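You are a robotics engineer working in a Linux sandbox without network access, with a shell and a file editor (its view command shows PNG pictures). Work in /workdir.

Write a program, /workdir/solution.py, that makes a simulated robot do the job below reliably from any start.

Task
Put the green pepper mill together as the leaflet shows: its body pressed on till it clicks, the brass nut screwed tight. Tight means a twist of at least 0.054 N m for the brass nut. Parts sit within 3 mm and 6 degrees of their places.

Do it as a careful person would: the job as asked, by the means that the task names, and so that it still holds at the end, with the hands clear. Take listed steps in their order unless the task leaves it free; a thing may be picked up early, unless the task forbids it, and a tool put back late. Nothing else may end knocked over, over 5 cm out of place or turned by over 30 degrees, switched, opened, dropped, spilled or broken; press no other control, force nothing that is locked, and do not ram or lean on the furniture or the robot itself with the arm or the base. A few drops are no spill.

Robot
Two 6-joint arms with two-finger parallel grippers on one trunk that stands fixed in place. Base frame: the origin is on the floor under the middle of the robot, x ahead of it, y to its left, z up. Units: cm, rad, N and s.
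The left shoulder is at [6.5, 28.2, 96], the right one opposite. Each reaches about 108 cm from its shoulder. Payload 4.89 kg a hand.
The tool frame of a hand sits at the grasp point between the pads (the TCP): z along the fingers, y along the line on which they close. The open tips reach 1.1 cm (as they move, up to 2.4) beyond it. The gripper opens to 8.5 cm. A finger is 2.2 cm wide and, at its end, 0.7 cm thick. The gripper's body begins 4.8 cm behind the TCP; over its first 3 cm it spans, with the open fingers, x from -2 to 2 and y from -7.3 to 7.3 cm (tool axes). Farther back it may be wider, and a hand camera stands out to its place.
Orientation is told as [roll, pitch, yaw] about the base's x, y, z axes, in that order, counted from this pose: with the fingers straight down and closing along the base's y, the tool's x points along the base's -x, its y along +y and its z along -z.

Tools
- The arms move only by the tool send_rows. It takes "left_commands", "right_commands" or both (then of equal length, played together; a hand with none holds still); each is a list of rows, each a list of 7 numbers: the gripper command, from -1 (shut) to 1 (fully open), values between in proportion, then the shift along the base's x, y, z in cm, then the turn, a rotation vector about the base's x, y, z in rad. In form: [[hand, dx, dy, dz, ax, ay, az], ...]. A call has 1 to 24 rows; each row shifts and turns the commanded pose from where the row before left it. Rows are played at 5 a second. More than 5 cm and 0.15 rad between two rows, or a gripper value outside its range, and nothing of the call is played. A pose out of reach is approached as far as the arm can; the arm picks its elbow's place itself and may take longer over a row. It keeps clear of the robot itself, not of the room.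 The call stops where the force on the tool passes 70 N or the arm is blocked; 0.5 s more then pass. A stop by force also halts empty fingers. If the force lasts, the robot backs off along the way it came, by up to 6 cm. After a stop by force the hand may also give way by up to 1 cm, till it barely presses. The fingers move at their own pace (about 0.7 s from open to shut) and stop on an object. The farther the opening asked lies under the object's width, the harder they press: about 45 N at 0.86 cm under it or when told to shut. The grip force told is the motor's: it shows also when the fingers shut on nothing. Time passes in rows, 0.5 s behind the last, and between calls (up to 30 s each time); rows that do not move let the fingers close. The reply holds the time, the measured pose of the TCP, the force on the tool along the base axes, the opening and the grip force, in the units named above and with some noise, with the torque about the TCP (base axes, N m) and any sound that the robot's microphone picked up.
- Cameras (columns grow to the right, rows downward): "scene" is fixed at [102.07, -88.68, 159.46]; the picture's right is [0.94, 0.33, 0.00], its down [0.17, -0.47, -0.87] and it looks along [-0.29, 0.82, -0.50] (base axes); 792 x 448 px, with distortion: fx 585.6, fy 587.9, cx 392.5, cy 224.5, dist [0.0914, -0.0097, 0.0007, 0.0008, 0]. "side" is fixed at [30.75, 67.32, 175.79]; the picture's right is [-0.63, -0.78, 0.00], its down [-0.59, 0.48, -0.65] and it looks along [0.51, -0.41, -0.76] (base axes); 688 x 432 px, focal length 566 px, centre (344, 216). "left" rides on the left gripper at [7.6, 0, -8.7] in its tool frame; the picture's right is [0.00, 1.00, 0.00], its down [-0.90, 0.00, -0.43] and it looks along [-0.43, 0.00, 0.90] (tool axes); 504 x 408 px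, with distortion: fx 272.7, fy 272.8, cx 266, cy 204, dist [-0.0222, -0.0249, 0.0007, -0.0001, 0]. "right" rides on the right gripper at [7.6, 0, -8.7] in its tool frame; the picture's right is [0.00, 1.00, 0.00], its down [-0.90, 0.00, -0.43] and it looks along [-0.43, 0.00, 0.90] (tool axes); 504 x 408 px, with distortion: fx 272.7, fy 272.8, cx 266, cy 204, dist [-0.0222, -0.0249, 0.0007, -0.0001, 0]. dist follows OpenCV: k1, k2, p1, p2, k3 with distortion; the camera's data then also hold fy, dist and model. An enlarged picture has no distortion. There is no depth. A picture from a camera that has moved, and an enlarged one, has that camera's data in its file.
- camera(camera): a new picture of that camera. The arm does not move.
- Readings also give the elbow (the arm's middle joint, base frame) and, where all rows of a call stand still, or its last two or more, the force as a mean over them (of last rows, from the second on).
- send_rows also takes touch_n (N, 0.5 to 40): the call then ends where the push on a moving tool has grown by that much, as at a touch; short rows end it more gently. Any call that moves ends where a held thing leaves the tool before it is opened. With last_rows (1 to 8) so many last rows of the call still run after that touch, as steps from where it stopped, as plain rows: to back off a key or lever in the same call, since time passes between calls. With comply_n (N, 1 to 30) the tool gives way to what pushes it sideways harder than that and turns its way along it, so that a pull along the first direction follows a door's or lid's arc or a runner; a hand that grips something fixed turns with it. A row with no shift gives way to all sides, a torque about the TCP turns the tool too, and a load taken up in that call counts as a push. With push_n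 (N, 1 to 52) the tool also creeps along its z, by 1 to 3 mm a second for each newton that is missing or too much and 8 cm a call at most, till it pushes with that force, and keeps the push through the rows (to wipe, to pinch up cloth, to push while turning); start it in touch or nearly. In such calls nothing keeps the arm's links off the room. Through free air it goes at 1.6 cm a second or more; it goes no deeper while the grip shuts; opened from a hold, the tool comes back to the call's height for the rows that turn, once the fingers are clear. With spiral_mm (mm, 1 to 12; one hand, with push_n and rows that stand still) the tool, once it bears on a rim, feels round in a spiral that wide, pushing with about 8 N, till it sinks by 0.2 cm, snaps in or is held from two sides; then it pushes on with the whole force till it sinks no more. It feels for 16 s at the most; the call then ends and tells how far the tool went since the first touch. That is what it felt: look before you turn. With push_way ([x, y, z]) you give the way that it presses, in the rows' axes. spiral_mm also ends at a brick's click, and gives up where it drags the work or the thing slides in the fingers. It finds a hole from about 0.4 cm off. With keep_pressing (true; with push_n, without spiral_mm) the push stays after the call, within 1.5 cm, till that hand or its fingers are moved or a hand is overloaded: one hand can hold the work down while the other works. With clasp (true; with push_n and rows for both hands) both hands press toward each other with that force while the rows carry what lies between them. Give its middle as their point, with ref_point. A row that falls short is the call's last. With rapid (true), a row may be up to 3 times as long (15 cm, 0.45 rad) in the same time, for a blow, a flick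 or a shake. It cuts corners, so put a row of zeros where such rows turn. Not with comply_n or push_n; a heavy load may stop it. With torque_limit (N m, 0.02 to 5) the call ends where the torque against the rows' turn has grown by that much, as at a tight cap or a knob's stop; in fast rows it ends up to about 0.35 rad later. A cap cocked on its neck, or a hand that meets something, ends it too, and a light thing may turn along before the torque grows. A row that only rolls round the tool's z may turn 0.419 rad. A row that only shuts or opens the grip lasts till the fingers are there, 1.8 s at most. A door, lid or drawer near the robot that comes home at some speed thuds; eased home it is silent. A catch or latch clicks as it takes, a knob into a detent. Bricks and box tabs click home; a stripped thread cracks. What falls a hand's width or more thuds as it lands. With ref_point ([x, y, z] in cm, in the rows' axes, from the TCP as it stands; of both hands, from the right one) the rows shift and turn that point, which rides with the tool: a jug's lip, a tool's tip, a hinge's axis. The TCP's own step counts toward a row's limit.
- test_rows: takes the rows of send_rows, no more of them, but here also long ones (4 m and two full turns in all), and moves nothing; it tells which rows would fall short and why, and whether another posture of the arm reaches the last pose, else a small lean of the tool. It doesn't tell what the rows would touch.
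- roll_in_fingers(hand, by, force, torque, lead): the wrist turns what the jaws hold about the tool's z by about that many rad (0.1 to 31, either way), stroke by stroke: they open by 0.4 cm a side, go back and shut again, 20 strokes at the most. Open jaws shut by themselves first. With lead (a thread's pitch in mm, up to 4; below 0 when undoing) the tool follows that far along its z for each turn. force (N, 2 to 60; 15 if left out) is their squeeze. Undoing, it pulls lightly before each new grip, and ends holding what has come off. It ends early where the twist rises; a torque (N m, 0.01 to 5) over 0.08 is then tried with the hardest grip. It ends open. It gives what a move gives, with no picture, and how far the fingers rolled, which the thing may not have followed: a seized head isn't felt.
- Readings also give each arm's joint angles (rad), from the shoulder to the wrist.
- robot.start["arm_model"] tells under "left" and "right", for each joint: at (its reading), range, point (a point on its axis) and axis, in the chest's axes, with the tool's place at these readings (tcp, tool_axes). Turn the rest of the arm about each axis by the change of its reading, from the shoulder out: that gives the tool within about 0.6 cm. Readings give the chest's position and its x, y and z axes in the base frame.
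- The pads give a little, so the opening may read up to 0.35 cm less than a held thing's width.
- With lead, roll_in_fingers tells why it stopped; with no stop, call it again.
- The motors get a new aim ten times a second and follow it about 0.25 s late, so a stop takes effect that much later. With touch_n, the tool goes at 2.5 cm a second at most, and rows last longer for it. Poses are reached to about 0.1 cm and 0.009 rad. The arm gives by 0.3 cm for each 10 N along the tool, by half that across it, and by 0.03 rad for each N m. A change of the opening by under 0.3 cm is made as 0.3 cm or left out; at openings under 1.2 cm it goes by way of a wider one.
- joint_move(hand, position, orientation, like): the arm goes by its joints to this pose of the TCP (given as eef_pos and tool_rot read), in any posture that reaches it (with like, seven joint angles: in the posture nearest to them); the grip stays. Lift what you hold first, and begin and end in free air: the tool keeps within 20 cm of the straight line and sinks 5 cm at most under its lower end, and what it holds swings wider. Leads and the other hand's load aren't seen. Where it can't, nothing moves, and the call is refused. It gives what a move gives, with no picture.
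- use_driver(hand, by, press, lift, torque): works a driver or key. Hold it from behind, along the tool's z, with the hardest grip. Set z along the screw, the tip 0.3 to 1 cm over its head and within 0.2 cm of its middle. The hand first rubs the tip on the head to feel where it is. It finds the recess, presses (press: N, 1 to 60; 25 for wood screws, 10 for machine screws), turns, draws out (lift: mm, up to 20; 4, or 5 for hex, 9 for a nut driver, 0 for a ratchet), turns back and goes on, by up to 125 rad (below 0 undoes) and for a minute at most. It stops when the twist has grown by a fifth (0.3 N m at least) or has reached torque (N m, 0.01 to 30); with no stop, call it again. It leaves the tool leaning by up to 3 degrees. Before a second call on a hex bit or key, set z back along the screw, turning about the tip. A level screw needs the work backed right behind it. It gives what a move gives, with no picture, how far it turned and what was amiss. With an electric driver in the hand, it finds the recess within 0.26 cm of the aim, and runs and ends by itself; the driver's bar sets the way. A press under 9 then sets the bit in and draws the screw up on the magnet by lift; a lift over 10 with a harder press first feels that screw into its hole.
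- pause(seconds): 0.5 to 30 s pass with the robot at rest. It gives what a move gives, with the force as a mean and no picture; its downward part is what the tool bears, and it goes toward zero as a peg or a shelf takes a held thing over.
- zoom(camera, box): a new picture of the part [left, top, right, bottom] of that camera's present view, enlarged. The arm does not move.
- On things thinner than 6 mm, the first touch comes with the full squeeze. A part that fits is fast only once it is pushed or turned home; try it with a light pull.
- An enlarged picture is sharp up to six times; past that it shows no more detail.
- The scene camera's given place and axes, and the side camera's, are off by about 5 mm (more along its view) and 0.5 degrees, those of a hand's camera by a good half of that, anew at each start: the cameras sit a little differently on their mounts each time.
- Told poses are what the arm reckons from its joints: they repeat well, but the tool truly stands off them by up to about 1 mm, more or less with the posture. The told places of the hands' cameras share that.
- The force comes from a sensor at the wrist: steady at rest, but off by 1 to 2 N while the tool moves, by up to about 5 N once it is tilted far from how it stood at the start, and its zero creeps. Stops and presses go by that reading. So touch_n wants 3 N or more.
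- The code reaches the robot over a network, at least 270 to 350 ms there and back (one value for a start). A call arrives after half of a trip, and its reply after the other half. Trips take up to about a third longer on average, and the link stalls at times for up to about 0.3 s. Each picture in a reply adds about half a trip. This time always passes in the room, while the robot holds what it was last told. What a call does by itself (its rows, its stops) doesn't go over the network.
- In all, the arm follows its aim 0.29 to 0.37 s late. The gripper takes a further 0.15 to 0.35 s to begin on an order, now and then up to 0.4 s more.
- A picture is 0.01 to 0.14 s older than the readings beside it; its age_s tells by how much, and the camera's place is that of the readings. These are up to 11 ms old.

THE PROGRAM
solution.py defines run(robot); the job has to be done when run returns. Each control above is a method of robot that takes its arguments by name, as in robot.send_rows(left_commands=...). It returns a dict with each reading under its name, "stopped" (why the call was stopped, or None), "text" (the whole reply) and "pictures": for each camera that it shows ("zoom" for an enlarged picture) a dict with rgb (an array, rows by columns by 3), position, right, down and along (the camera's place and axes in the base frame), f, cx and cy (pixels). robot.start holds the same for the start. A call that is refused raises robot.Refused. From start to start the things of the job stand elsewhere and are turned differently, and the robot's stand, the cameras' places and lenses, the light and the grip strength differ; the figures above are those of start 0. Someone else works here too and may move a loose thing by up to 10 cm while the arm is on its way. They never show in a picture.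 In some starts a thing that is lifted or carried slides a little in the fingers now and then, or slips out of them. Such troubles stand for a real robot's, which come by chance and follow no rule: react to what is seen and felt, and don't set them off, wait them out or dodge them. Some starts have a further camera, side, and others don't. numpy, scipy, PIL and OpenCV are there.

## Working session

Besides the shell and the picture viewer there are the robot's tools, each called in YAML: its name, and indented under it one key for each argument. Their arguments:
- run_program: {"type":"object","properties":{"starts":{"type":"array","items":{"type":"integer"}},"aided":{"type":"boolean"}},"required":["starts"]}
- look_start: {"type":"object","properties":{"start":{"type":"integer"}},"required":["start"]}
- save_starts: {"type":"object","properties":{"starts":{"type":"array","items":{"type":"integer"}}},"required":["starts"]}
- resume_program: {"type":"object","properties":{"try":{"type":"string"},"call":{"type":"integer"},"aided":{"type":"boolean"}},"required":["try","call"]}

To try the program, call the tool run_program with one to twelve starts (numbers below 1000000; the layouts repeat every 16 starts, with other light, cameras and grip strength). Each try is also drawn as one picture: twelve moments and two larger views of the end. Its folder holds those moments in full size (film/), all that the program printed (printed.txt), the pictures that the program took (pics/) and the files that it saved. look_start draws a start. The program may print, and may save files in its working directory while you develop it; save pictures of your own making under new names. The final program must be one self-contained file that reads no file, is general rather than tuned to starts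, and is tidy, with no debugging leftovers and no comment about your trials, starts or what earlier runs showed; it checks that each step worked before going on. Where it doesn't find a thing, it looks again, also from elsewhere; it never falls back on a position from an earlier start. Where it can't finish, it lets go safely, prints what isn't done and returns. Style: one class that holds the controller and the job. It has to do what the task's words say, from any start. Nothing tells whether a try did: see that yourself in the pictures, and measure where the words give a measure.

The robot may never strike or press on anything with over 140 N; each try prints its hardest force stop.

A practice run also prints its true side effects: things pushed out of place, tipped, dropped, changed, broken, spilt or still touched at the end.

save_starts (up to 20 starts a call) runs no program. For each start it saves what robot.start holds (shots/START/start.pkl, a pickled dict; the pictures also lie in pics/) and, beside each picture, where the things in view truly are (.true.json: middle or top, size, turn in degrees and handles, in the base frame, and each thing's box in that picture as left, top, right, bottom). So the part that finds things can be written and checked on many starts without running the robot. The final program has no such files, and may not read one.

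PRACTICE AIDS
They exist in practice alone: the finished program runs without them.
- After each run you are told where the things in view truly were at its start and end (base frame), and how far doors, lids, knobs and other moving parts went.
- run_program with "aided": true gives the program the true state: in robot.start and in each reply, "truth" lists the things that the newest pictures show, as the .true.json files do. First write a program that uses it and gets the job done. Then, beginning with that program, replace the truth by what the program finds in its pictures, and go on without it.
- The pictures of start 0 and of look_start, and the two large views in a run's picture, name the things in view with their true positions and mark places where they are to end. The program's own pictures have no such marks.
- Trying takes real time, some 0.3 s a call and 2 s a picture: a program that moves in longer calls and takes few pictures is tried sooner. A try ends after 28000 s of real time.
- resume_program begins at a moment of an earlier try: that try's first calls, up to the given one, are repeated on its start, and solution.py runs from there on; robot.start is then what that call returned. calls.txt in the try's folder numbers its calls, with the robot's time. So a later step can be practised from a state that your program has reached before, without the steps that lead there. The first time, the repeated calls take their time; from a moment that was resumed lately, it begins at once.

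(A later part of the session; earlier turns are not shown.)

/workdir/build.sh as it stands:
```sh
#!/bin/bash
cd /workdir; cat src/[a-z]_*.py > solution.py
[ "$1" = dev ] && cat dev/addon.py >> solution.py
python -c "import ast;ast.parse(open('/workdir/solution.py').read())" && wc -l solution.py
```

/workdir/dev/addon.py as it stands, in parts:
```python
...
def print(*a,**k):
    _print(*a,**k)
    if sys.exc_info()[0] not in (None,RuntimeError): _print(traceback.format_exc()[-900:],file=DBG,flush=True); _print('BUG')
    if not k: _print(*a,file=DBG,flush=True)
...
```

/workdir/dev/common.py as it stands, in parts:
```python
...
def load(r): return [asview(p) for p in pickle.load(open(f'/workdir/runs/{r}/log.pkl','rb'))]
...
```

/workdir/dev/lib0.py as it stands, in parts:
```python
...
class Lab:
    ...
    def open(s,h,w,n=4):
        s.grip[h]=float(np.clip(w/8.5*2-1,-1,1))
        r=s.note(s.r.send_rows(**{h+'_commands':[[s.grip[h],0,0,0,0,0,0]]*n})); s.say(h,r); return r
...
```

View /workdir/pics/a.png

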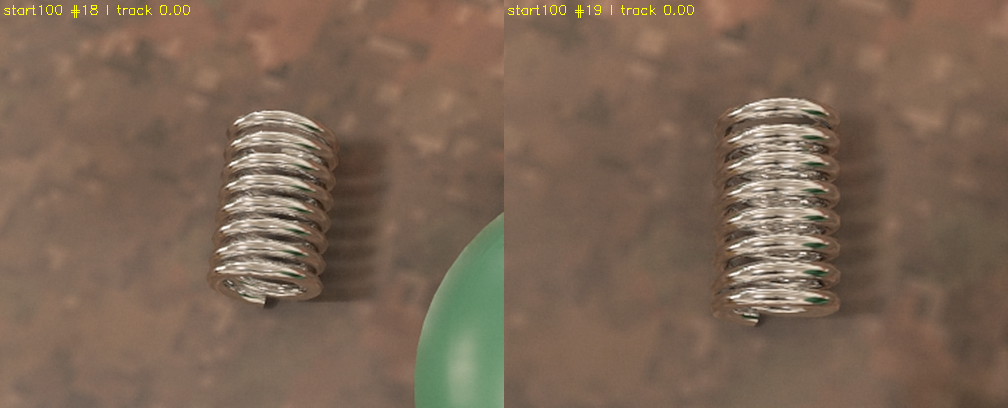

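```bash
cd /workdir && python - <<'E'
import pickle,numpy as np,glob,re
L=pickle.load(open('runs/036_start100/log.pkl','rb')); last=None
for i,v in enumerate(L):
    t=v['truth'].get('top')
    if t and t['centre']!=last: print(i,v['n'],t['n'],v['tag'],v['hand'],v['tool'][:3,3].round(0),t['centre'],t['yaw']); last=t['centre']
print([(i,v['n'],v['hand'][0],v['tool'][:3,3].round(0).tolist()) for i,v in enumerate(L)][13:20])
# all unexplained moves of loose parts in normal runs: which part moved, and what was being picked
for r in sorted(glob.glob('runs/03[1-5]_start*')):
    L=pickle.load(open(r+'/log.pkl','rb')); D=open(r+'/dbg.txt').read(); picks=[(int(n),p) for n,p in re.findall(r'\[(\d+)\|\d+\] pick (\w+)',D)]
    if 'TEST DROP' in D: continue
    seen={}
    for v in L:
        for n,t in v['truth'].items():
            if n in seen and seen[n]['n']!=t['n'] and np.hypot(*np.subtract(t['centre'],seen[n]['centre'])[:2])>3 and abs(t['centre'][2]-seen[n]['centre'][2])<.2:
                between=[p for k,p in picks if seen[n]['n']-12<=k<=t['n']]
                if n not in between: print(r[5:],n,seen[n]['n'],t['n'],between)
            seen[n]=t
E
```

```text
0 123 123 track right [ 74.  10. 104.] [72.0, -12.0, 92.2] -112.0
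18 170 170 track left [ 73. -12. 100.] [78.1, -6.9, 92.2] -115.0
20 180 180 overview left [ 56.   8. 121.] [78.5, -7.5, 92.2] -114.0
[(13, 146, 'r', [77.0, -18.0, 114.0]), (14, 150, 'l', [62.0, 1.0, 102.0]), (15, 152, 'l', [72.0, 9.0, 110.0]), (16, 164, 'l', [61.0, 14.0, 102.0]), (17, 166, 'l', [71.0, 22.0, 110.0]), (18, 170, 'l', [73.0, -12.0, 100.0]), (19, 172, 'l', [74.0, -2.0, 98.0])]
031_start33 shaft 51 54 []
031_start33 ring 81 83 []
031_start33 guide 102 105 ['spring']
031_start33 spring 110 112 []
031_start33 nut 269 271 []
031_start34 foot 47 50 []
031_start34 ring 104 106 []
031_start34 top 240 243 []
031_start34 nut 280 283 []
031_start35 foot 47 51 []
031_start35 ring 104 106 []
031_start35 spring 132 134 []
031_start35 body 161 163 []
031_start35 guide 205 207 []
031_start35 top 237 240 []
031_start36 foot 47 50 []
031_start36 shaft 75 77 []
031_start36 ring 104 107 []
031_start36 top 241 244 []
031_start41 foot 48 51 []
031_start41 shaft 73 76 []
031_start41 shaft 76 78 []
031_start41 top 240 243 []
031_start42 guide 188 190 []
031_start45 foot 47 50 []
031_start45 spring 132 134 []
031_start46 foot 46 50 []
031_start46 shaft 75 77 []
031_start46 body 184 189 []
031_start46 guide 259 262 []
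031_start46 top 290 293 []
032_start14 foot 46 49 []
032_start14 shaft 74 76 []
032_start14 body 188 190 []
032_start14 guide 232 235 []
032_start14 top 264 267 []
032_start14 nut 300 303 []
032_start37 foot 56 59 []
032_start37 ring 111 113 []
032_start38 shaft 48 51 []
032_start38 shaft 51 54 []
032_start38 nut 299 302 []
032_start39 foot 49 53 []
032_start39 spring 136 138 []
032_start39 body 165 167 []
032_start39 guide 271 273 []
032_start39 top 301 304 []
032_start4 foot 76 79 []
032_start4 shaft 103 105 []
032_start4 ring 133 136 []
032_start4 spring 167 169 []
032_start4 guide 241 244 []
032_start4 top 273 276 []
032_start40 ring 79 81 []
032_start40 spring 107 109 []
032_start40 body 137 139 []
032_start40 top 240 243 []
032_start43 foot 48 51 []
032_start43 shaft 74 76 []
032_start43 top 235 238 []
032_start45 foot 48 51 []
032_start45 ring 104 106 []
032_start45 top 266 269 []
034_start51 ring 104 106 []
034_start55 ring 111 113 []
034_start55 spring 141 143 []
034_start55 body 170 172 []
034_start55 top 244 247 []
034_start63 shaft 50 52 []
034_start63 spring 107 109 []
034_start63 guide 181 183 []
034_start63 top 210 213 []
034_start63 nut 251 253 []
035_start100 shaft 72 75 []
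035_start100 shaft 75 77 []
035_start100 ring 105 107 []
035_start101 shaft 51 53 []
035_start102 top 261 264 []
035_start103 ring 123 125 []
035_start103 spring 152 154 []
035_start103 body 181 183 []
035_start104 spring 112 114 []
035_start104 body 140 142 []
035_start104 nut 257 259 []
035_start105 foot 48 51 []
035_start106 shaft 51 53 []
035_start107 foot 47 50 []
035_start107 top 234 236 []
035_start107 nut 264 267 []
035_start108 foot 49 52 []
035_start109 foot 48 51 []
035_start109 shaft 74 76 []
035_start109 ring 103 105 []
035_start109 guide 122 124 ['spring']
035_start109 body 162 164 []
035_start109 top 260 263 []
035_start110 foot 47 50 []
035_start110 shaft 74 76 []
035_start110 ring 129 131 []
035_start110 body 217 221 []
035_start110 nut 354 357 []
035_start111 top 242 245 []
035_start111 nut 283 285 []
```

```bash
cd /workdir; awk 'length>120{print FILENAME":"FNR": "length}' src/*; ./build.sh dev
```

```text
src/f_job.py:145: 122
1977 solution.py
```

run_program:
  starts: [112,113,114,115,116,117,118,119,120,121,124,126]
  aided: true

```text
start 112: the program ran to its end; ended at 838 s after 354 calls; force stops 0; side effects: none; picture: runs/037_start112/film.png
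truly, at the start (base frame, cm): mill foot middle [82.5, 7.3, 91.3], turned -104.0 degrees; mill shaft middle [90.5, -10.0, 99.7], turned -90.0 degrees; grinding ring middle [87.2, 19.5, 90.9], turned -161.0 degrees; mill spring middle [81.2, -18.9, 91.2], turned -92.0 degrees; shaft guide middle [71.6, 19.5, 91.3], turned 53.0 degrees; green mill top middle [72.6, 3.8, 92.2], turned 130.0 degrees; green mill body middle [78.8, -9.2, 92.7], turned 110.0 degrees; brass nut middle [83.5, 0.8, 90.8], turned 7.0 degrees; leaflet middle [82.2, 46.9, 103.3], turned -89.0 degrees; dish cloth middle [81.7, -33.2, 90.1], its own corners [[69.6, -20.8, 90.3], [69.1, -44.4, 90.1], [93.0, -45.1, 90.1], [93.5, -21.4, 90.1]], 100% lying open
truly, at the end (base frame, cm): mill foot middle [73.4, 12.0, 91.3], turned 75.0 degrees; mill shaft middle [73.5, 12.0, 99.6], turned -70.0 degrees; grinding ring middle [73.5, 12.0, 92.5], turned -161.0 degrees; mill spring middle [73.6, 12.1, 94.4], turned -178.0 degrees; shaft guide middle [73.5, 12.0, 102.9], turned 101.0 degrees; green mill top middle [73.5, 12.1, 105.3], turned 22.0 degrees; green mill body middle [73.4, 12.0, 97.2], turned -150.0 degrees; brass nut middle [73.5, 12.0, 108.3], turned -68.0 degrees
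truly, parts that move: salt mill head turns from 0 (shut) to 360 (open) degrees: 0 at the start, 0 to 0 on the way, 0 at the end; salt mill nut turns from 0 (shut) to 180 (open) degrees: 0 at the start, 0 to 0 on the way, 0 at the end; kitchen scale tare button slides from 0 (shut) to 2 (open) mm: -0 at the start, -0 to -0 on the way, -0 at the end; kettle switch turns from 0 (shut) to 14 (open) degrees: 0 at the start, 0 to 0 on the way, 0 at the end
Trouble: the nut slipped out of the fingers.

start 113: the program ran to its end; ended at 728 s after 312 calls; force stops 0; side effects: none; picture: runs/037_start113/film.png
truly, at the start (base frame, cm): mill foot middle [71.3, 0.0, 91.3], turned -156.0 degrees; mill shaft middle [75.5, -10.0, 99.7], turned -90.0 degrees; grinding ring middle [73.6, -17.8, 90.9], turned -76.0 degrees; mill spring middle [64.6, -3.7, 91.2], turned -131.0 degrees; shaft guide middle [61.8, -9.8, 91.3], turned 154.0 degrees; green mill top middle [72.0, 11.0, 92.2], turned -32.0 degrees; green mill body middle [56.5, 17.5, 92.7], turned -53.0 degrees; brass nut middle [60.1, -16.7, 90.8], turned -128.0 degrees; leaflet middle [65.2, 46.9, 103.3], turned -88.0 degrees; dish cloth middle [66.7, -33.2, 90.1], its own corners [[54.6, -20.8, 90.3], [54.1, -44.5, 90.1], [78.0, -45.1, 90.1], [78.5, -21.4, 90.1]], 100% lying open; shaft rack middle [75.5, -10.0, 90.9], turned -90.0 degrees
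truly, at the end (base frame, cm): mill foot middle [71.3, 0.0, 91.3], turned -156.0 degrees; mill shaft middle [71.3, -0.1, 99.6], turned -71.0 degrees; grinding ring middle [71.2, 0.0, 92.5], turned -152.0 degrees; mill spring middle [71.2, -0.1, 94.4], turned -143.0 degrees; shaft guide middle [71.3, 0.0, 102.9], turned 108.0 degrees; green mill top middle [71.3, -0.1, 105.3], turned 111.0 degrees; green mill body middle [71.3, 0.0, 97.2], turned 168.0 degrees; brass nut middle [71.3, -0.1, 108.3], turned -108.0 degrees; leaflet middle [65.2, 46.9, 103.3], turned -88.0 degrees; dish cloth middle [66.7, -33.2, 90.1], its own corners [[54.6, -20.8, 90.3], [54.1, -44.5, 90.1], [78.0, -45.1, 90.1], [78.5, -21.4, 90.1]], 100% lying open
truly, parts that move: salt mill nut turns from 0 (shut) to 180 (open) degrees: 0 at the start, 0 to 0 on the way, 0 at the end; salt mill head turns from 0 (shut) to 360 (open) degrees: 0 at the start, 0 to 0 on the way, 0 at the end; kitchen scale tare button slides from 0 (shut) to 2 (open) mm: -0 at the start, -0 to -0 on the way, -0 at the end; kettle switch turns from 0 (shut) to 14 (open) degrees: 0 at the start, 0 to 0 on the way, 0 at the end

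start 114: the program ran to its end; ended at 1070 s after 465 calls; force stops 0; side effects: none; picture: runs/037_start114/film.png
truly, at the start (base frame, cm): mill foot middle [81.8, 5.8, 91.3], turned -6.0 degrees; mill shaft middle [85.5, -5.0, 99.7], turned -90.0 degrees; grinding ring middle [65.0, 17.0, 90.9], turned 167.0 degrees; mill spring middle [75.0, -0.5, 91.2], turned 56.0 degrees; shaft guide middle [68.1, -4.2, 91.3], turned -24.0 degrees; green mill top middle [74.2, 15.2, 92.2], turned -161.0 degrees; green mill body middle [67.1, 5.8, 92.7], turned 168.0 degrees; brass nut middle [84.5, 23.0, 90.8], turned -151.0 degrees; leaflet middle [75.3, 50.7, 103.3], turned -87.0 degrees
truly, at the end (base frame, cm): mill foot middle [67.5, -10.5, 91.3], turned 111.0 degrees; mill shaft middle [67.5, -10.5, 99.6], turned -85.0 degrees; grinding ring middle [67.4, -10.5, 92.5], turned 101.0 degrees; mill spring middle [67.6, -10.4, 94.4], turned -54.0 degrees; shaft guide middle [67.5, -10.4, 102.9], turned 80.0 degrees; green mill top middle [67.5, -10.4, 105.3], turned -175.0 degrees; green mill body middle [67.5, -10.5, 97.2], turned -167.0 degrees; brass nut middle [67.5, -10.5, 108.3], turned -3.0 degrees
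truly, parts that move: salt mill head turns from 0 (shut) to 360 (open) degrees: 0 at the start, 0 to 0 on the way, 0 at the end; salt mill nut turns from 0 (shut) to 180 (open) degrees: 0 at the start, 0 to 0 on the way, 0 at the end; kitchen scale tare button slides from 0 (shut) to 2 (open) mm: -0 at the start, -0 to -0 on the way, -0 at the end; kettle switch turns from 0 (shut) to 14 (open) degrees: 0 at the start, 0 to 0 on the way, 0 at the end
Trouble: the ring isn't where it was.
Trouble: the nut slipped out of the fingers.
Trouble: the nut slipped out of the fingers.

start 115: the program ran to its end; ended at 791 s after 347 calls; force stops 0; side effects: none; picture: runs/037_start115/film.png
truly, at the start (base frame, cm): mill foot middle [78.2, -2.5, 91.3], turned 174.0 degrees; mill shaft middle [71.8, -11.9, 99.7], turned -98.0 degrees; grinding ring middle [70.0, -22.2, 90.9], turned 29.0 degrees; mill spring middle [71.8, -5.4, 91.2], turned 11.0 degrees; shaft guide middle [79.5, -10.3, 91.3], turned 3.0 degrees; green mill top middle [69.2, 11.4, 92.2], turned 39.0 degrees; green mill body middle [79.9, 10.8, 92.7], turned -49.0 degrees; brass nut middle [67.6, 2.9, 90.8], turned 62.0 degrees; dish cloth middle [76.7, -38.2, 90.1], its own corners [[64.6, -25.8, 90.3], [64.1, -49.5, 90.1], [88.0, -50.1, 90.1], [88.5, -26.4, 90.1]], 100% lying open; shaft rack middle [71.8, -11.9, 90.9], turned -98.0 degrees
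truly, at the end (base frame, cm): mill foot middle [76.0, -20.5, 91.3], turned -81.0 degrees; mill shaft middle [75.9, -20.6, 99.6], turned -73.0 degrees; grinding ring middle [75.9, -20.6, 92.5], turned 134.0 degrees; mill spring middle [75.8, -20.6, 94.4], turned -120.0 degrees; shaft guide middle [76.0, -20.6, 102.9], turned 106.0 degrees; green mill top middle [76.0, -20.6, 105.3], turned -164.0 degrees; green mill body middle [76.0, -20.5, 97.2], turned 178.0 degrees; brass nut middle [75.9, -20.6, 108.3], turned 78.0 degrees
truly, parts that move: salt mill nut turns from 0 (shut) to 180 (open) degrees: 0 at the start, 0 to 0 on the way, 0 at the end; salt mill head turns from 0 (shut) to 360 (open) degrees: 0 at the start, 0 to 0 on the way, 0 at the end; kettle switch turns from 0 (shut) to 14 (open) degrees: 0 at the start, 0 to 0 on the way, 0 at the end; kitchen scale tare button slides from 0 (shut) to 2 (open) mm: -0 at the start, -0 to -0 on the way, -0 at the end

start 116: the program ran to its end; ended at 783 s after 386 calls; force stops 0; side effects: gm nut on the floor; picture: runs/037_start116/film.png
truly, at the start (base frame, cm): mill foot middle [82.7, 0.9, 91.3], turned 141.0 degrees; mill shaft middle [82.0, -15.8, 99.7], turned -126.0 degrees; grinding ring middle [80.2, -7.2, 90.9], turned 165.0 degrees; mill spring middle [83.5, 8.2, 91.2], turned -85.0 degrees; shaft guide middle [70.9, 17.3, 91.3], turned 174.0 degrees; green mill top middle [72.0, -12.0, 92.2], turned -112.0 degrees; green mill body middle [84.6, 15.1, 92.7], turned -169.0 degrees; brass nut middle [73.1, 4.2, 90.8], turned -156.0 degrees; shaft rack middle [82.0, -15.8, 90.9], turned -126.0 degrees; dish cloth middle [81.7, -33.2, 90.1], its own corners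 [[69.6, -20.8, 90.3], [69.1, -44.4, 90.1], [93.0, -45.1, 90.1], [93.5, -21.4, 90.1]], 100% lying open
truly, at the end (base frame, cm): mill foot middle [73.6, -2.8, 91.3], turned 19.0 degrees; mill shaft middle [73.6, -2.8, 99.6], turned -120.0 degrees; grinding ring middle [73.6, -2.9, 92.5], turned 45.0 degrees; mill spring middle [73.6, -2.8, 94.4], turned -139.0 degrees; shaft guide middle [73.6, -2.8, 102.9], turned 174.0 degrees; green mill top middle [73.6, -2.8, 105.3], turned 155.0 degrees; green mill body middle [73.6, -2.8, 97.2], turned 152.0 degrees; brass nut middle [68.7, 4.5, 1.1], turned -68.0 degrees
truly, parts that move: salt mill head turns from 0 (shut) to 360 (open) degrees: 0 at the start, 0 to 0 on the way, 0 at the end; salt mill nut turns from 0 (shut) to 180 (open) degrees: 0 at the start, 0 to 0 on the way, 0 at the end
Trouble: the nut slipped out of the fingers.
Trouble: the nut can't be seen.
Trouble: the nut can't be seen.
Trouble: the nut can't be seen.
Trouble: the nut can't be seen.
Not done: put on the nut, tighten the nut.

start 117: the program ran to its end; ended at 954 s after 426 calls; force stops 0; side effects: none; picture: runs/037_start117/film.png
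truly, at the start (base frame, cm): mill foot middle [71.5, -4.8, 91.3], turned 35.0 degrees; mill shaft middle [72.2, -25.5, 99.7], turned -103.0 degrees; grinding ring middle [73.2, -16.5, 90.9], turned -54.0 degrees; mill spring middle [62.6, -2.3, 91.2], turned 59.0 degrees; shaft guide middle [62.4, -18.2, 91.3], turned 137.0 degrees; green mill top middle [57.0, -3.1, 92.2], turned -80.0 degrees; green mill body middle [71.9, 6.0, 95.6], turned -101.0 degrees; brass nut middle [61.8, -25.2, 90.8], turned 106.0 degrees; leaflet middle [66.2, 32.8, 103.3], turned -89.0 degrees; dish cloth middle [66.7, -43.2, 90.1], its own corners [[54.6, -30.8, 90.3], [54.1, -54.5, 90.1], [78.0, -55.1, 90.1], [78.5, -31.4, 90.1]], 100% lying open; shaft rack middle [72.2, -25.5, 90.9], turned -103.0 degrees; salt mill nut middle [93.0, 29.0, 108.4], turned to 0.0 degrees (shut 0.0, open 180.0); salt mill head middle [93.0, 29.0, 105.2], turned to 0.0 degrees (shut 0.0, open 360.0)
truly, at the end (base frame, cm): mill foot middle [71.5, -4.8, 91.3], turned 35.0 degrees; mill shaft middle [71.5, -4.8, 99.6], turned -63.0 degrees; grinding ring middle [71.5, -4.8, 92.5], turned -76.0 degrees; mill spring middle [71.5, -4.7, 94.4], turned -176.0 degrees; shaft guide middle [71.5, -4.8, 102.9], turned 9.0 degrees; green mill top middle [71.5, -4.8, 105.3], turned 117.0 degrees; green mill body middle [71.5, -4.8, 97.2], turned -95.0 degrees; brass nut middle [71.5, -4.8, 108.3], turned 155.0 degrees; leaflet middle [66.2, 32.8, 103.3], turned -89.0 degrees
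truly, parts that move: salt mill nut turns from 0 (shut) to 180 (open) degrees: 0 at the start, 0 to 0 on the way, 0 at the end; salt mill head turns from 0 (shut) to 360 (open) degrees: 0 at the start, 0 to 0 on the way, 0 at the end; kitchen scale tare button slides from 0 (shut) to 2 (open) mm: -0 at the start, -0 to -0 on the way, -0 at the end; kettle switch turns from 0 (shut) to 14 (open) degrees: 0 at the start, 0 to 0 on the way, 0 at the end
Trouble: the spring slipped out of the fingers.
Trouble: the guide slipped out of the fingers.
Trouble: the nut slipped out of the fingers.

start 118: the program ran to its end; ended at 786 s after 321 calls; force stops 0; side effects: none; picture: runs/037_start118/film.png
truly, at the start (base frame, cm): mill foot middle [72.0, 0.1, 91.3], turned 135.0 degrees; mill shaft middle [80.1, -12.1, 99.7], turned -83.0 degrees; grinding ring middle [68.9, -13.5, 90.9], turned -106.0 degrees; mill spring middle [65.0, 3.1, 91.2], turned -152.0 degrees; shaft guide middle [63.2, -7.1, 91.3], turned 58.0 degrees; green mill top middle [69.9, 9.9, 92.2], turned -93.0 degrees; green mill body middle [77.8, 14.2, 92.7], turned 89.0 degrees; brass nut middle [63.1, 16.4, 90.8], turned -13.0 degrees; dish cloth middle [71.7, -33.2, 90.1], its own corners [[59.6, -20.8, 90.3], [59.1, -44.5, 90.1], [83.0, -45.1, 90.1], [83.5, -21.4, 90.1]], 100% lying open; shaft rack middle [80.1, -12.1, 90.9], turned -83.0 degrees
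truly, at the end (base frame, cm): mill foot middle [72.0, 0.1, 91.3], turned 135.0 degrees; mill shaft middle [72.0, 0.1, 99.6], turned -76.0 degrees; grinding ring middle [72.0, 0.0, 92.5], turned -120.0 degrees; mill spring middle [71.9, 0.0, 94.4], turned -166.0 degrees; shaft guide middle [72.0, 0.1, 102.9], turned 91.0 degrees; green mill top middle [71.9, 0.1, 105.3], turned -76.0 degrees; green mill body middle [72.0, 0.1, 97.2], turned -179.0 degrees; brass nut middle [72.0, 0.1, 108.3], turned -44.0 degrees
truly, parts that move: salt mill nut turns from 0 (shut) to 180 (open) degrees: 0 at the start, 0 to 0 on the way, 0 at the end; salt mill head turns from 0 (shut) to 360 (open) degrees: 0 at the start, 0 to 0 on the way, 0 at the end; kitchen scale tare button slides from 0 (shut) to 2 (open) mm: -0 at the start, -0 to -0 on the way, -0 at the end; kettle switch turns from 0 (shut) to 14 (open) degrees: 0 at the start, 0 to 0 on the way, 0 at the end

start 119: the program ran to its end; ended at 756 s after 324 calls; force stops 0; side effects: none; picture: runs/037_start119/film.png
truly, at the start (base frame, cm): mill foot middle [76.4, 5.6, 91.3], turned -88.0 degrees; mill shaft middle [78.7, -4.7, 99.7], turned -103.0 degrees; grinding ring middle [70.1, -6.2, 90.9], turned -165.0 degrees; mill spring middle [71.2, -1.1, 91.2], turned -157.0 degrees; shaft guide middle [63.6, 0.4, 91.3], turned 133.0 degrees; green mill top middle [70.6, 16.2, 92.2], turned 166.0 degrees; green mill body middle [80.0, 14.0, 95.6], turned -90.0 degrees; brass nut middle [65.2, -18.6, 90.8], turned 117.0 degrees; leaflet middle [71.0, 44.6, 103.3], turned -86.0 degrees; dish cloth middle [71.7, -33.2, 90.1], its own corners [[59.6, -20.8, 90.3], [59.1, -44.4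, 90.1], [83.0, -45.1, 90.1], [83.5, -21.4, 90.1]], 100% lying open
truly, at the end (base frame, cm): mill foot middle [77.4, -15.0, 91.3], turned -28.0 degrees; mill shaft middle [77.4, -15.0, 99.6], turned -127.0 degrees; grinding ring middle [77.4, -15.1, 92.5], turned -150.0 degrees; mill spring middle [77.4, -15.0, 94.4], turned -162.0 degrees; shaft guide middle [77.4, -15.0, 102.9], turned 44.0 degrees; green mill top middle [77.4, -15.1, 105.3], turned 143.0 degrees; green mill body middle [77.4, -15.0, 97.2], turned -106.0 degrees; brass nut middle [77.4, -15.0, 108.3], turned 170.0 degrees; leaflet middle [71.0, 44.6, 103.3], turned -86.0 degrees
truly, parts that move: salt mill nut turns from 0 (shut) to 180 (open) degrees: 0 at the start, 0 to 0 on the way, 0 at the end; salt mill head turns from 0 (shut) to 360 (open) degrees: 0 at the start, 0 to 0 on the way, 0 at the end; kettle switch turns from 0 (shut) to 14 (open) degrees: 0 at the start, 0 to 0 on the way, 0 at the end; kitchen scale tare button slides from 0 (shut) to 2 (open) mm: -0 at the start, -0 to -0 on the way, -0 at the end; kettle lid turns from 0 (shut) to 82 (open) degrees: -0 at the start, -0 to -0 on the way, -0 at the end

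start 120: the program ran to its end; ended at 585 s after 313 calls; force stops 0; side effects: gm head on the floor; picture: runs/037_start120/film.png
truly, at the start (base frame, cm): mill foot middle [71.6, -1.1, 91.3], turned -163.0 degrees; mill shaft middle [73.1, -16.7, 99.7], turned -56.0 degrees; grinding ring middle [60.9, -20.8, 90.9], turned 143.0 degrees; mill spring middle [64.0, 3.8, 91.2], turned -34.0 degrees; shaft guide middle [57.7, 12.9, 91.3], turned -180.0 degrees; green mill top middle [65.8, 11.7, 92.2], turned 38.0 degrees; green mill body middle [74.4, 10.5, 95.6], turned -88.0 degrees; brass nut middle [64.1, -9.6, 90.8], turned -144.0 degrees; leaflet middle [66.6, 38.8, 103.3], turned -87.0 degrees; dish cloth middle [66.7, -38.2, 90.1], its own corners [[54.6, -25.8, 90.3], [54.1, -49.4, 90.1], [78.0, -50.1, 90.1], [78.5, -26.4, 90.1]], 100% lying open; shaft rack middle [73.1, -16.7, 90.9], turned -56.0 degrees
truly, at the end (base frame, cm): mill foot middle [71.6, -1.2, 91.3], turned -163.0 degrees; mill shaft middle [71.6, -1.2, 99.6], turned -76.0 degrees; grinding ring middle [71.6, -1.2, 92.5], turned 158.0 degrees; mill spring middle [71.7, -1.1, 94.4], turned -37.0 degrees; shaft guide middle [71.6, -1.2, 102.9], turned 117.0 degrees; green mill top middle [-6.3, 36.7, 2.2], turned -129.0 degrees; green mill body middle [71.6, -1.2, 97.2], turned -84.0 degrees; brass nut middle [64.1, -9.6, 90.8], turned -144.0 degrees; leaflet middle [66.6, 38.8, 103.3], turned -87.0 degrees; dish cloth middle [66.7, -38.2, 90.1], its own corners [[54.6, -25.8, 90.3], [54.1, -49.4, 90.1], [78.0, -50.1, 90.1], [78.5, -26.4, 90.1]], 100% lying open
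truly, parts that move: salt mill head turns from 0 (shut) to 360 (open) degrees: 0 at the start, 0 to 0 on the way, 0 at the end; salt mill nut turns from 0 (shut) to 180 (open) degrees: 0 at the start, 0 to 0 on the way, 0 at the end; kitchen scale tare button slides from 0 (shut) to 2 (open) mm: -0 at the start, -0 to -0 on the way, -0 at the end; kettle switch turns from 0 (shut) to 14 (open) degrees: 0 at the start, 0 to 0 on the way, 0 at the end
Trouble: the top slipped out of the fingers.
Trouble: the top can't be seen.
Trouble: the top can't be seen.
Trouble: the top can't be seen.
Trouble: the top can't be seen.
Not done: put on the top, put on the nut, tighten the nut.

start 121: the program ran to its end; ended at 820 s after 326 calls; force stops 0; side effects: none; picture: runs/037_start121/film.png
truly, at the start (base frame, cm): mill foot middle [65.4, 13.0, 91.3], turned 62.0 degrees; mill shaft middle [73.6, -5.1, 99.7], turned -122.0 degrees; grinding ring middle [57.2, 14.9, 90.9], turned 162.0 degrees; mill spring middle [72.6, 2.8, 91.2], turned 71.0 degrees; shaft guide middle [64.1, 0.4, 91.3], turned 71.0 degrees; green mill top middle [65.7, 22.3, 92.2], turned 9.0 degrees; green mill body middle [74.7, 21.1, 95.6], turned -87.0 degrees; brass nut middle [57.5, 4.0, 90.8], turned -60.0 degrees; leaflet middle [68.0, 49.0, 103.3], turned -90.0 degrees; salt mill nut middle [93.0, 44.0, 108.4], turned to 0.0 degrees (shut 0.0, open 180.0); salt mill head middle [93.0, 44.0, 105.2], turned to 0.0 degrees (shut 0.0, open 360.0); shaft rack middle [73.6, -5.1, 90.9], turned -122.0 degrees; salt mill middle [93.0, 44.0, 96.3], turned -90.0 degrees; dish cloth middle [66.7, -28.2, 90.1], its own corners [[54.6, -15.8, 90.3], [54.1, -39.5,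 90.1], [78.0, -40.1, 90.1], [78.5, -16.4, 90.1]], 100% lying open
truly, at the end (base frame, cm): mill foot middle [60.5, -7.7, 91.3], turned 49.0 degrees; mill shaft middle [60.5, -7.8, 99.6], turned -123.0 degrees; grinding ring middle [60.6, -7.7, 92.5], turned 163.0 degrees; mill spring middle [60.6, -7.8, 94.4], turned 108.0 degrees; shaft guide middle [60.6, -7.8, 102.9], turned -168.0 degrees; green mill top middle [60.6, -7.8, 105.3], turned -123.0 degrees; green mill body middle [60.5, -7.7, 97.2], turned -144.0 degrees; brass nut middle [60.5, -7.8, 108.3], turned -16.0 degrees; leaflet middle [68.0, 49.0, 103.3], turned -90.0 degrees; dish cloth middle [66.7, -28.2, 90.1], its own corners [[54.6, -15.8, 90.3], [54.1, -39.5, 90.1], [78.0, -40.1, 90.1], [78.5, -16.4, 90.1]], 100% lying open
truly, parts that move: salt mill nut turns from 0 (shut) to 180 (open) degrees: 0 at the start, 0 to 0 on the way, 0 at the end; salt mill head turns from 0 (shut) to 360 (open) degrees: 0 at the start, 0 to 0 on the way, 0 at the end; kitchen scale tare button slides from 0 (shut) to 2 (open) mm: -0 at the start, -0 to -0 on the way, -0 at the end

start 124: the program ran to its end; ended at 679 s after 321 calls; force stops 0; side effects: none; picture: runs/037_start124/film.png
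truly, at the start (base frame, cm): mill foot middle [81.8, 9.9, 91.3], turned -166.0 degrees; mill shaft middle [89.0, 0.4, 99.7], turned -81.0 degrees; grinding ring middle [77.9, -1.7, 90.9], turned 16.0 degrees; mill spring middle [76.8, -6.9, 91.2], turned 176.0 degrees; shaft guide middle [72.2, 12.0, 91.3], turned 12.0 degrees; green mill top middle [76.9, 24.4, 92.2], turned 68.0 degrees; green mill body middle [89.7, 22.4, 95.6], turned -94.0 degrees; brass nut middle [86.5, -8.3, 90.8], turned -61.0 degrees; dish cloth middle [81.7, -23.2, 90.1], its own corners [[69.6, -10.8, 90.3], [69.1, -34.5, 90.1], [93.0, -35.1, 90.1], [93.5, -11.4, 90.1]], 100% lying open
truly, at the end (base frame, cm): mill foot middle [73.6, 4.5, 91.3], turned -163.0 degrees; mill shaft middle [73.6, 4.5, 99.6], turned -61.0 degrees; grinding ring middle [73.6, 4.5, 92.5], turned -29.0 degrees; mill spring middle [73.7, 4.5, 94.4], turned -161.0 degrees; shaft guide middle [73.6, 4.4, 102.9], turned 70.0 degrees; green mill top middle [79.5, 37.1, 92.5], turned 60.0 degrees; green mill body middle [73.6, 4.5, 97.2], turned -138.0 degrees; brass nut middle [86.5, -8.3, 90.8], turned -61.0 degrees
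truly, parts that move: kitchen scale tare button slides from 0 (shut) to 2 (open) mm: -0 at the start, -0 to -0 on the way, -0 at the end; kettle switch turns from 0 (shut) to 14 (open) degrees: 0 at the start, 0 to 0 on the way, 0 at the end; salt mill head turns from 0 (shut) to 360 (open) degrees: 0 at the start, 0 to 0 on the way, 0 at the end; salt mill nut turns from 0 (shut) to 180 (open) degrees: 0 at the start, 0 to 0 on the way, 0 at the end
Trouble: the top slipped out of the fingers.
Trouble: no hand can get at the top.
Trouble: no hand can get at the top.
Trouble: no hand can get at the top.
Trouble: no hand can get at the top.
Not done: put on the top, put on the nut, tighten the nut.

start 126: the program ran to its end; ended at 848 s after 349 calls; force stops 0; side effects: none; picture: runs/037_start126/film.png
truly, at the start (base frame, cm): mill foot middle [85.7, 5.9, 91.3], turned -87.0 degrees; mill shaft middle [86.0, -5.0, 99.7], turned -64.0 degrees; grinding ring middle [73.5, -10.5, 90.9], turned 54.0 degrees; mill spring middle [79.5, -14.3, 91.2], turned 60.0 degrees; shaft guide middle [74.6, 2.0, 91.3], turned -92.0 degrees; green mill top middle [76.1, 16.8, 92.2], turned -19.0 degrees; green mill body middle [85.1, 16.5, 92.7], turned 83.0 degrees; brass nut middle [78.8, 10.5, 90.8], turned 86.0 degrees; dish cloth middle [81.7, -33.2, 90.1], its own corners [[69.6, -20.8, 90.3], [69.1, -44.5, 90.1], [93.0, -45.1, 90.1], [93.5, -21.4, 90.1]], 100% lying open; leaflet middle [81.0, 44.6, 103.3], turned -94.0 degrees
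truly, at the end (base frame, cm): mill foot middle [72.3, -3.8, 91.3], turned 138.0 degrees; mill shaft middle [72.3, -3.8, 99.6], turned -69.0 degrees; grinding ring middle [72.3, -3.7, 92.5], turned -22.0 degrees; mill spring middle [72.2, -3.7, 94.4], turned 43.0 degrees; shaft guide middle [72.3, -3.8, 102.9], turned -17.0 degrees; green mill top middle [72.3, -3.8, 105.3], turned -158.0 degrees; green mill body middle [72.3, -3.8, 97.2], turned 163.0 degrees; brass nut middle [72.3, -3.8, 108.3], turned 72.0 degrees
truly, parts that move: salt mill head turns from 0 (shut) to 360 (open) degrees: 0 at the start, 0 to 0 on the way, 0 at the end; salt mill nut turns from 0 (shut) to 180 (open) degrees: 0 at the start, 0 to 0 on the way, 0 at the end; kitchen scale tare button slides from 0 (shut) to 2 (open) mm: -0 at the start, -0 to -0 on the way, -0 at the end
```

```bash
cd /workdir; ls; ls runs | tail -30; wc -l src/*
```

```text
build.sh
dev
pics
runs
shots
solution.py
src
start0
summ.py
034_start53
034_start55
034_start57
034_start63
034_start65
035_start100
035_start101
035_start102
035_start103
035_start104
035_start105
035_start106
035_start107
035_start108
035_start109
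035_start110
035_start111
036_start100
037_start112
037_start113
037_start114
037_start115
037_start116
037_start117
037_start118
037_start119
037_start120
037_start121
037_start124
037_start126
   22 src/a_head.py
   56 src/a_shapes.py
  184 src/b_geom.py
  121 src/c_cam.py
  176 src/d_fit.py
  158 src/e_find.py
  170 src/e_grasp.py
  195 src/f_job.py
  107 src/g_move.py
  314 src/h_look.py
  358 src/i_steps.py
 1861 total
```

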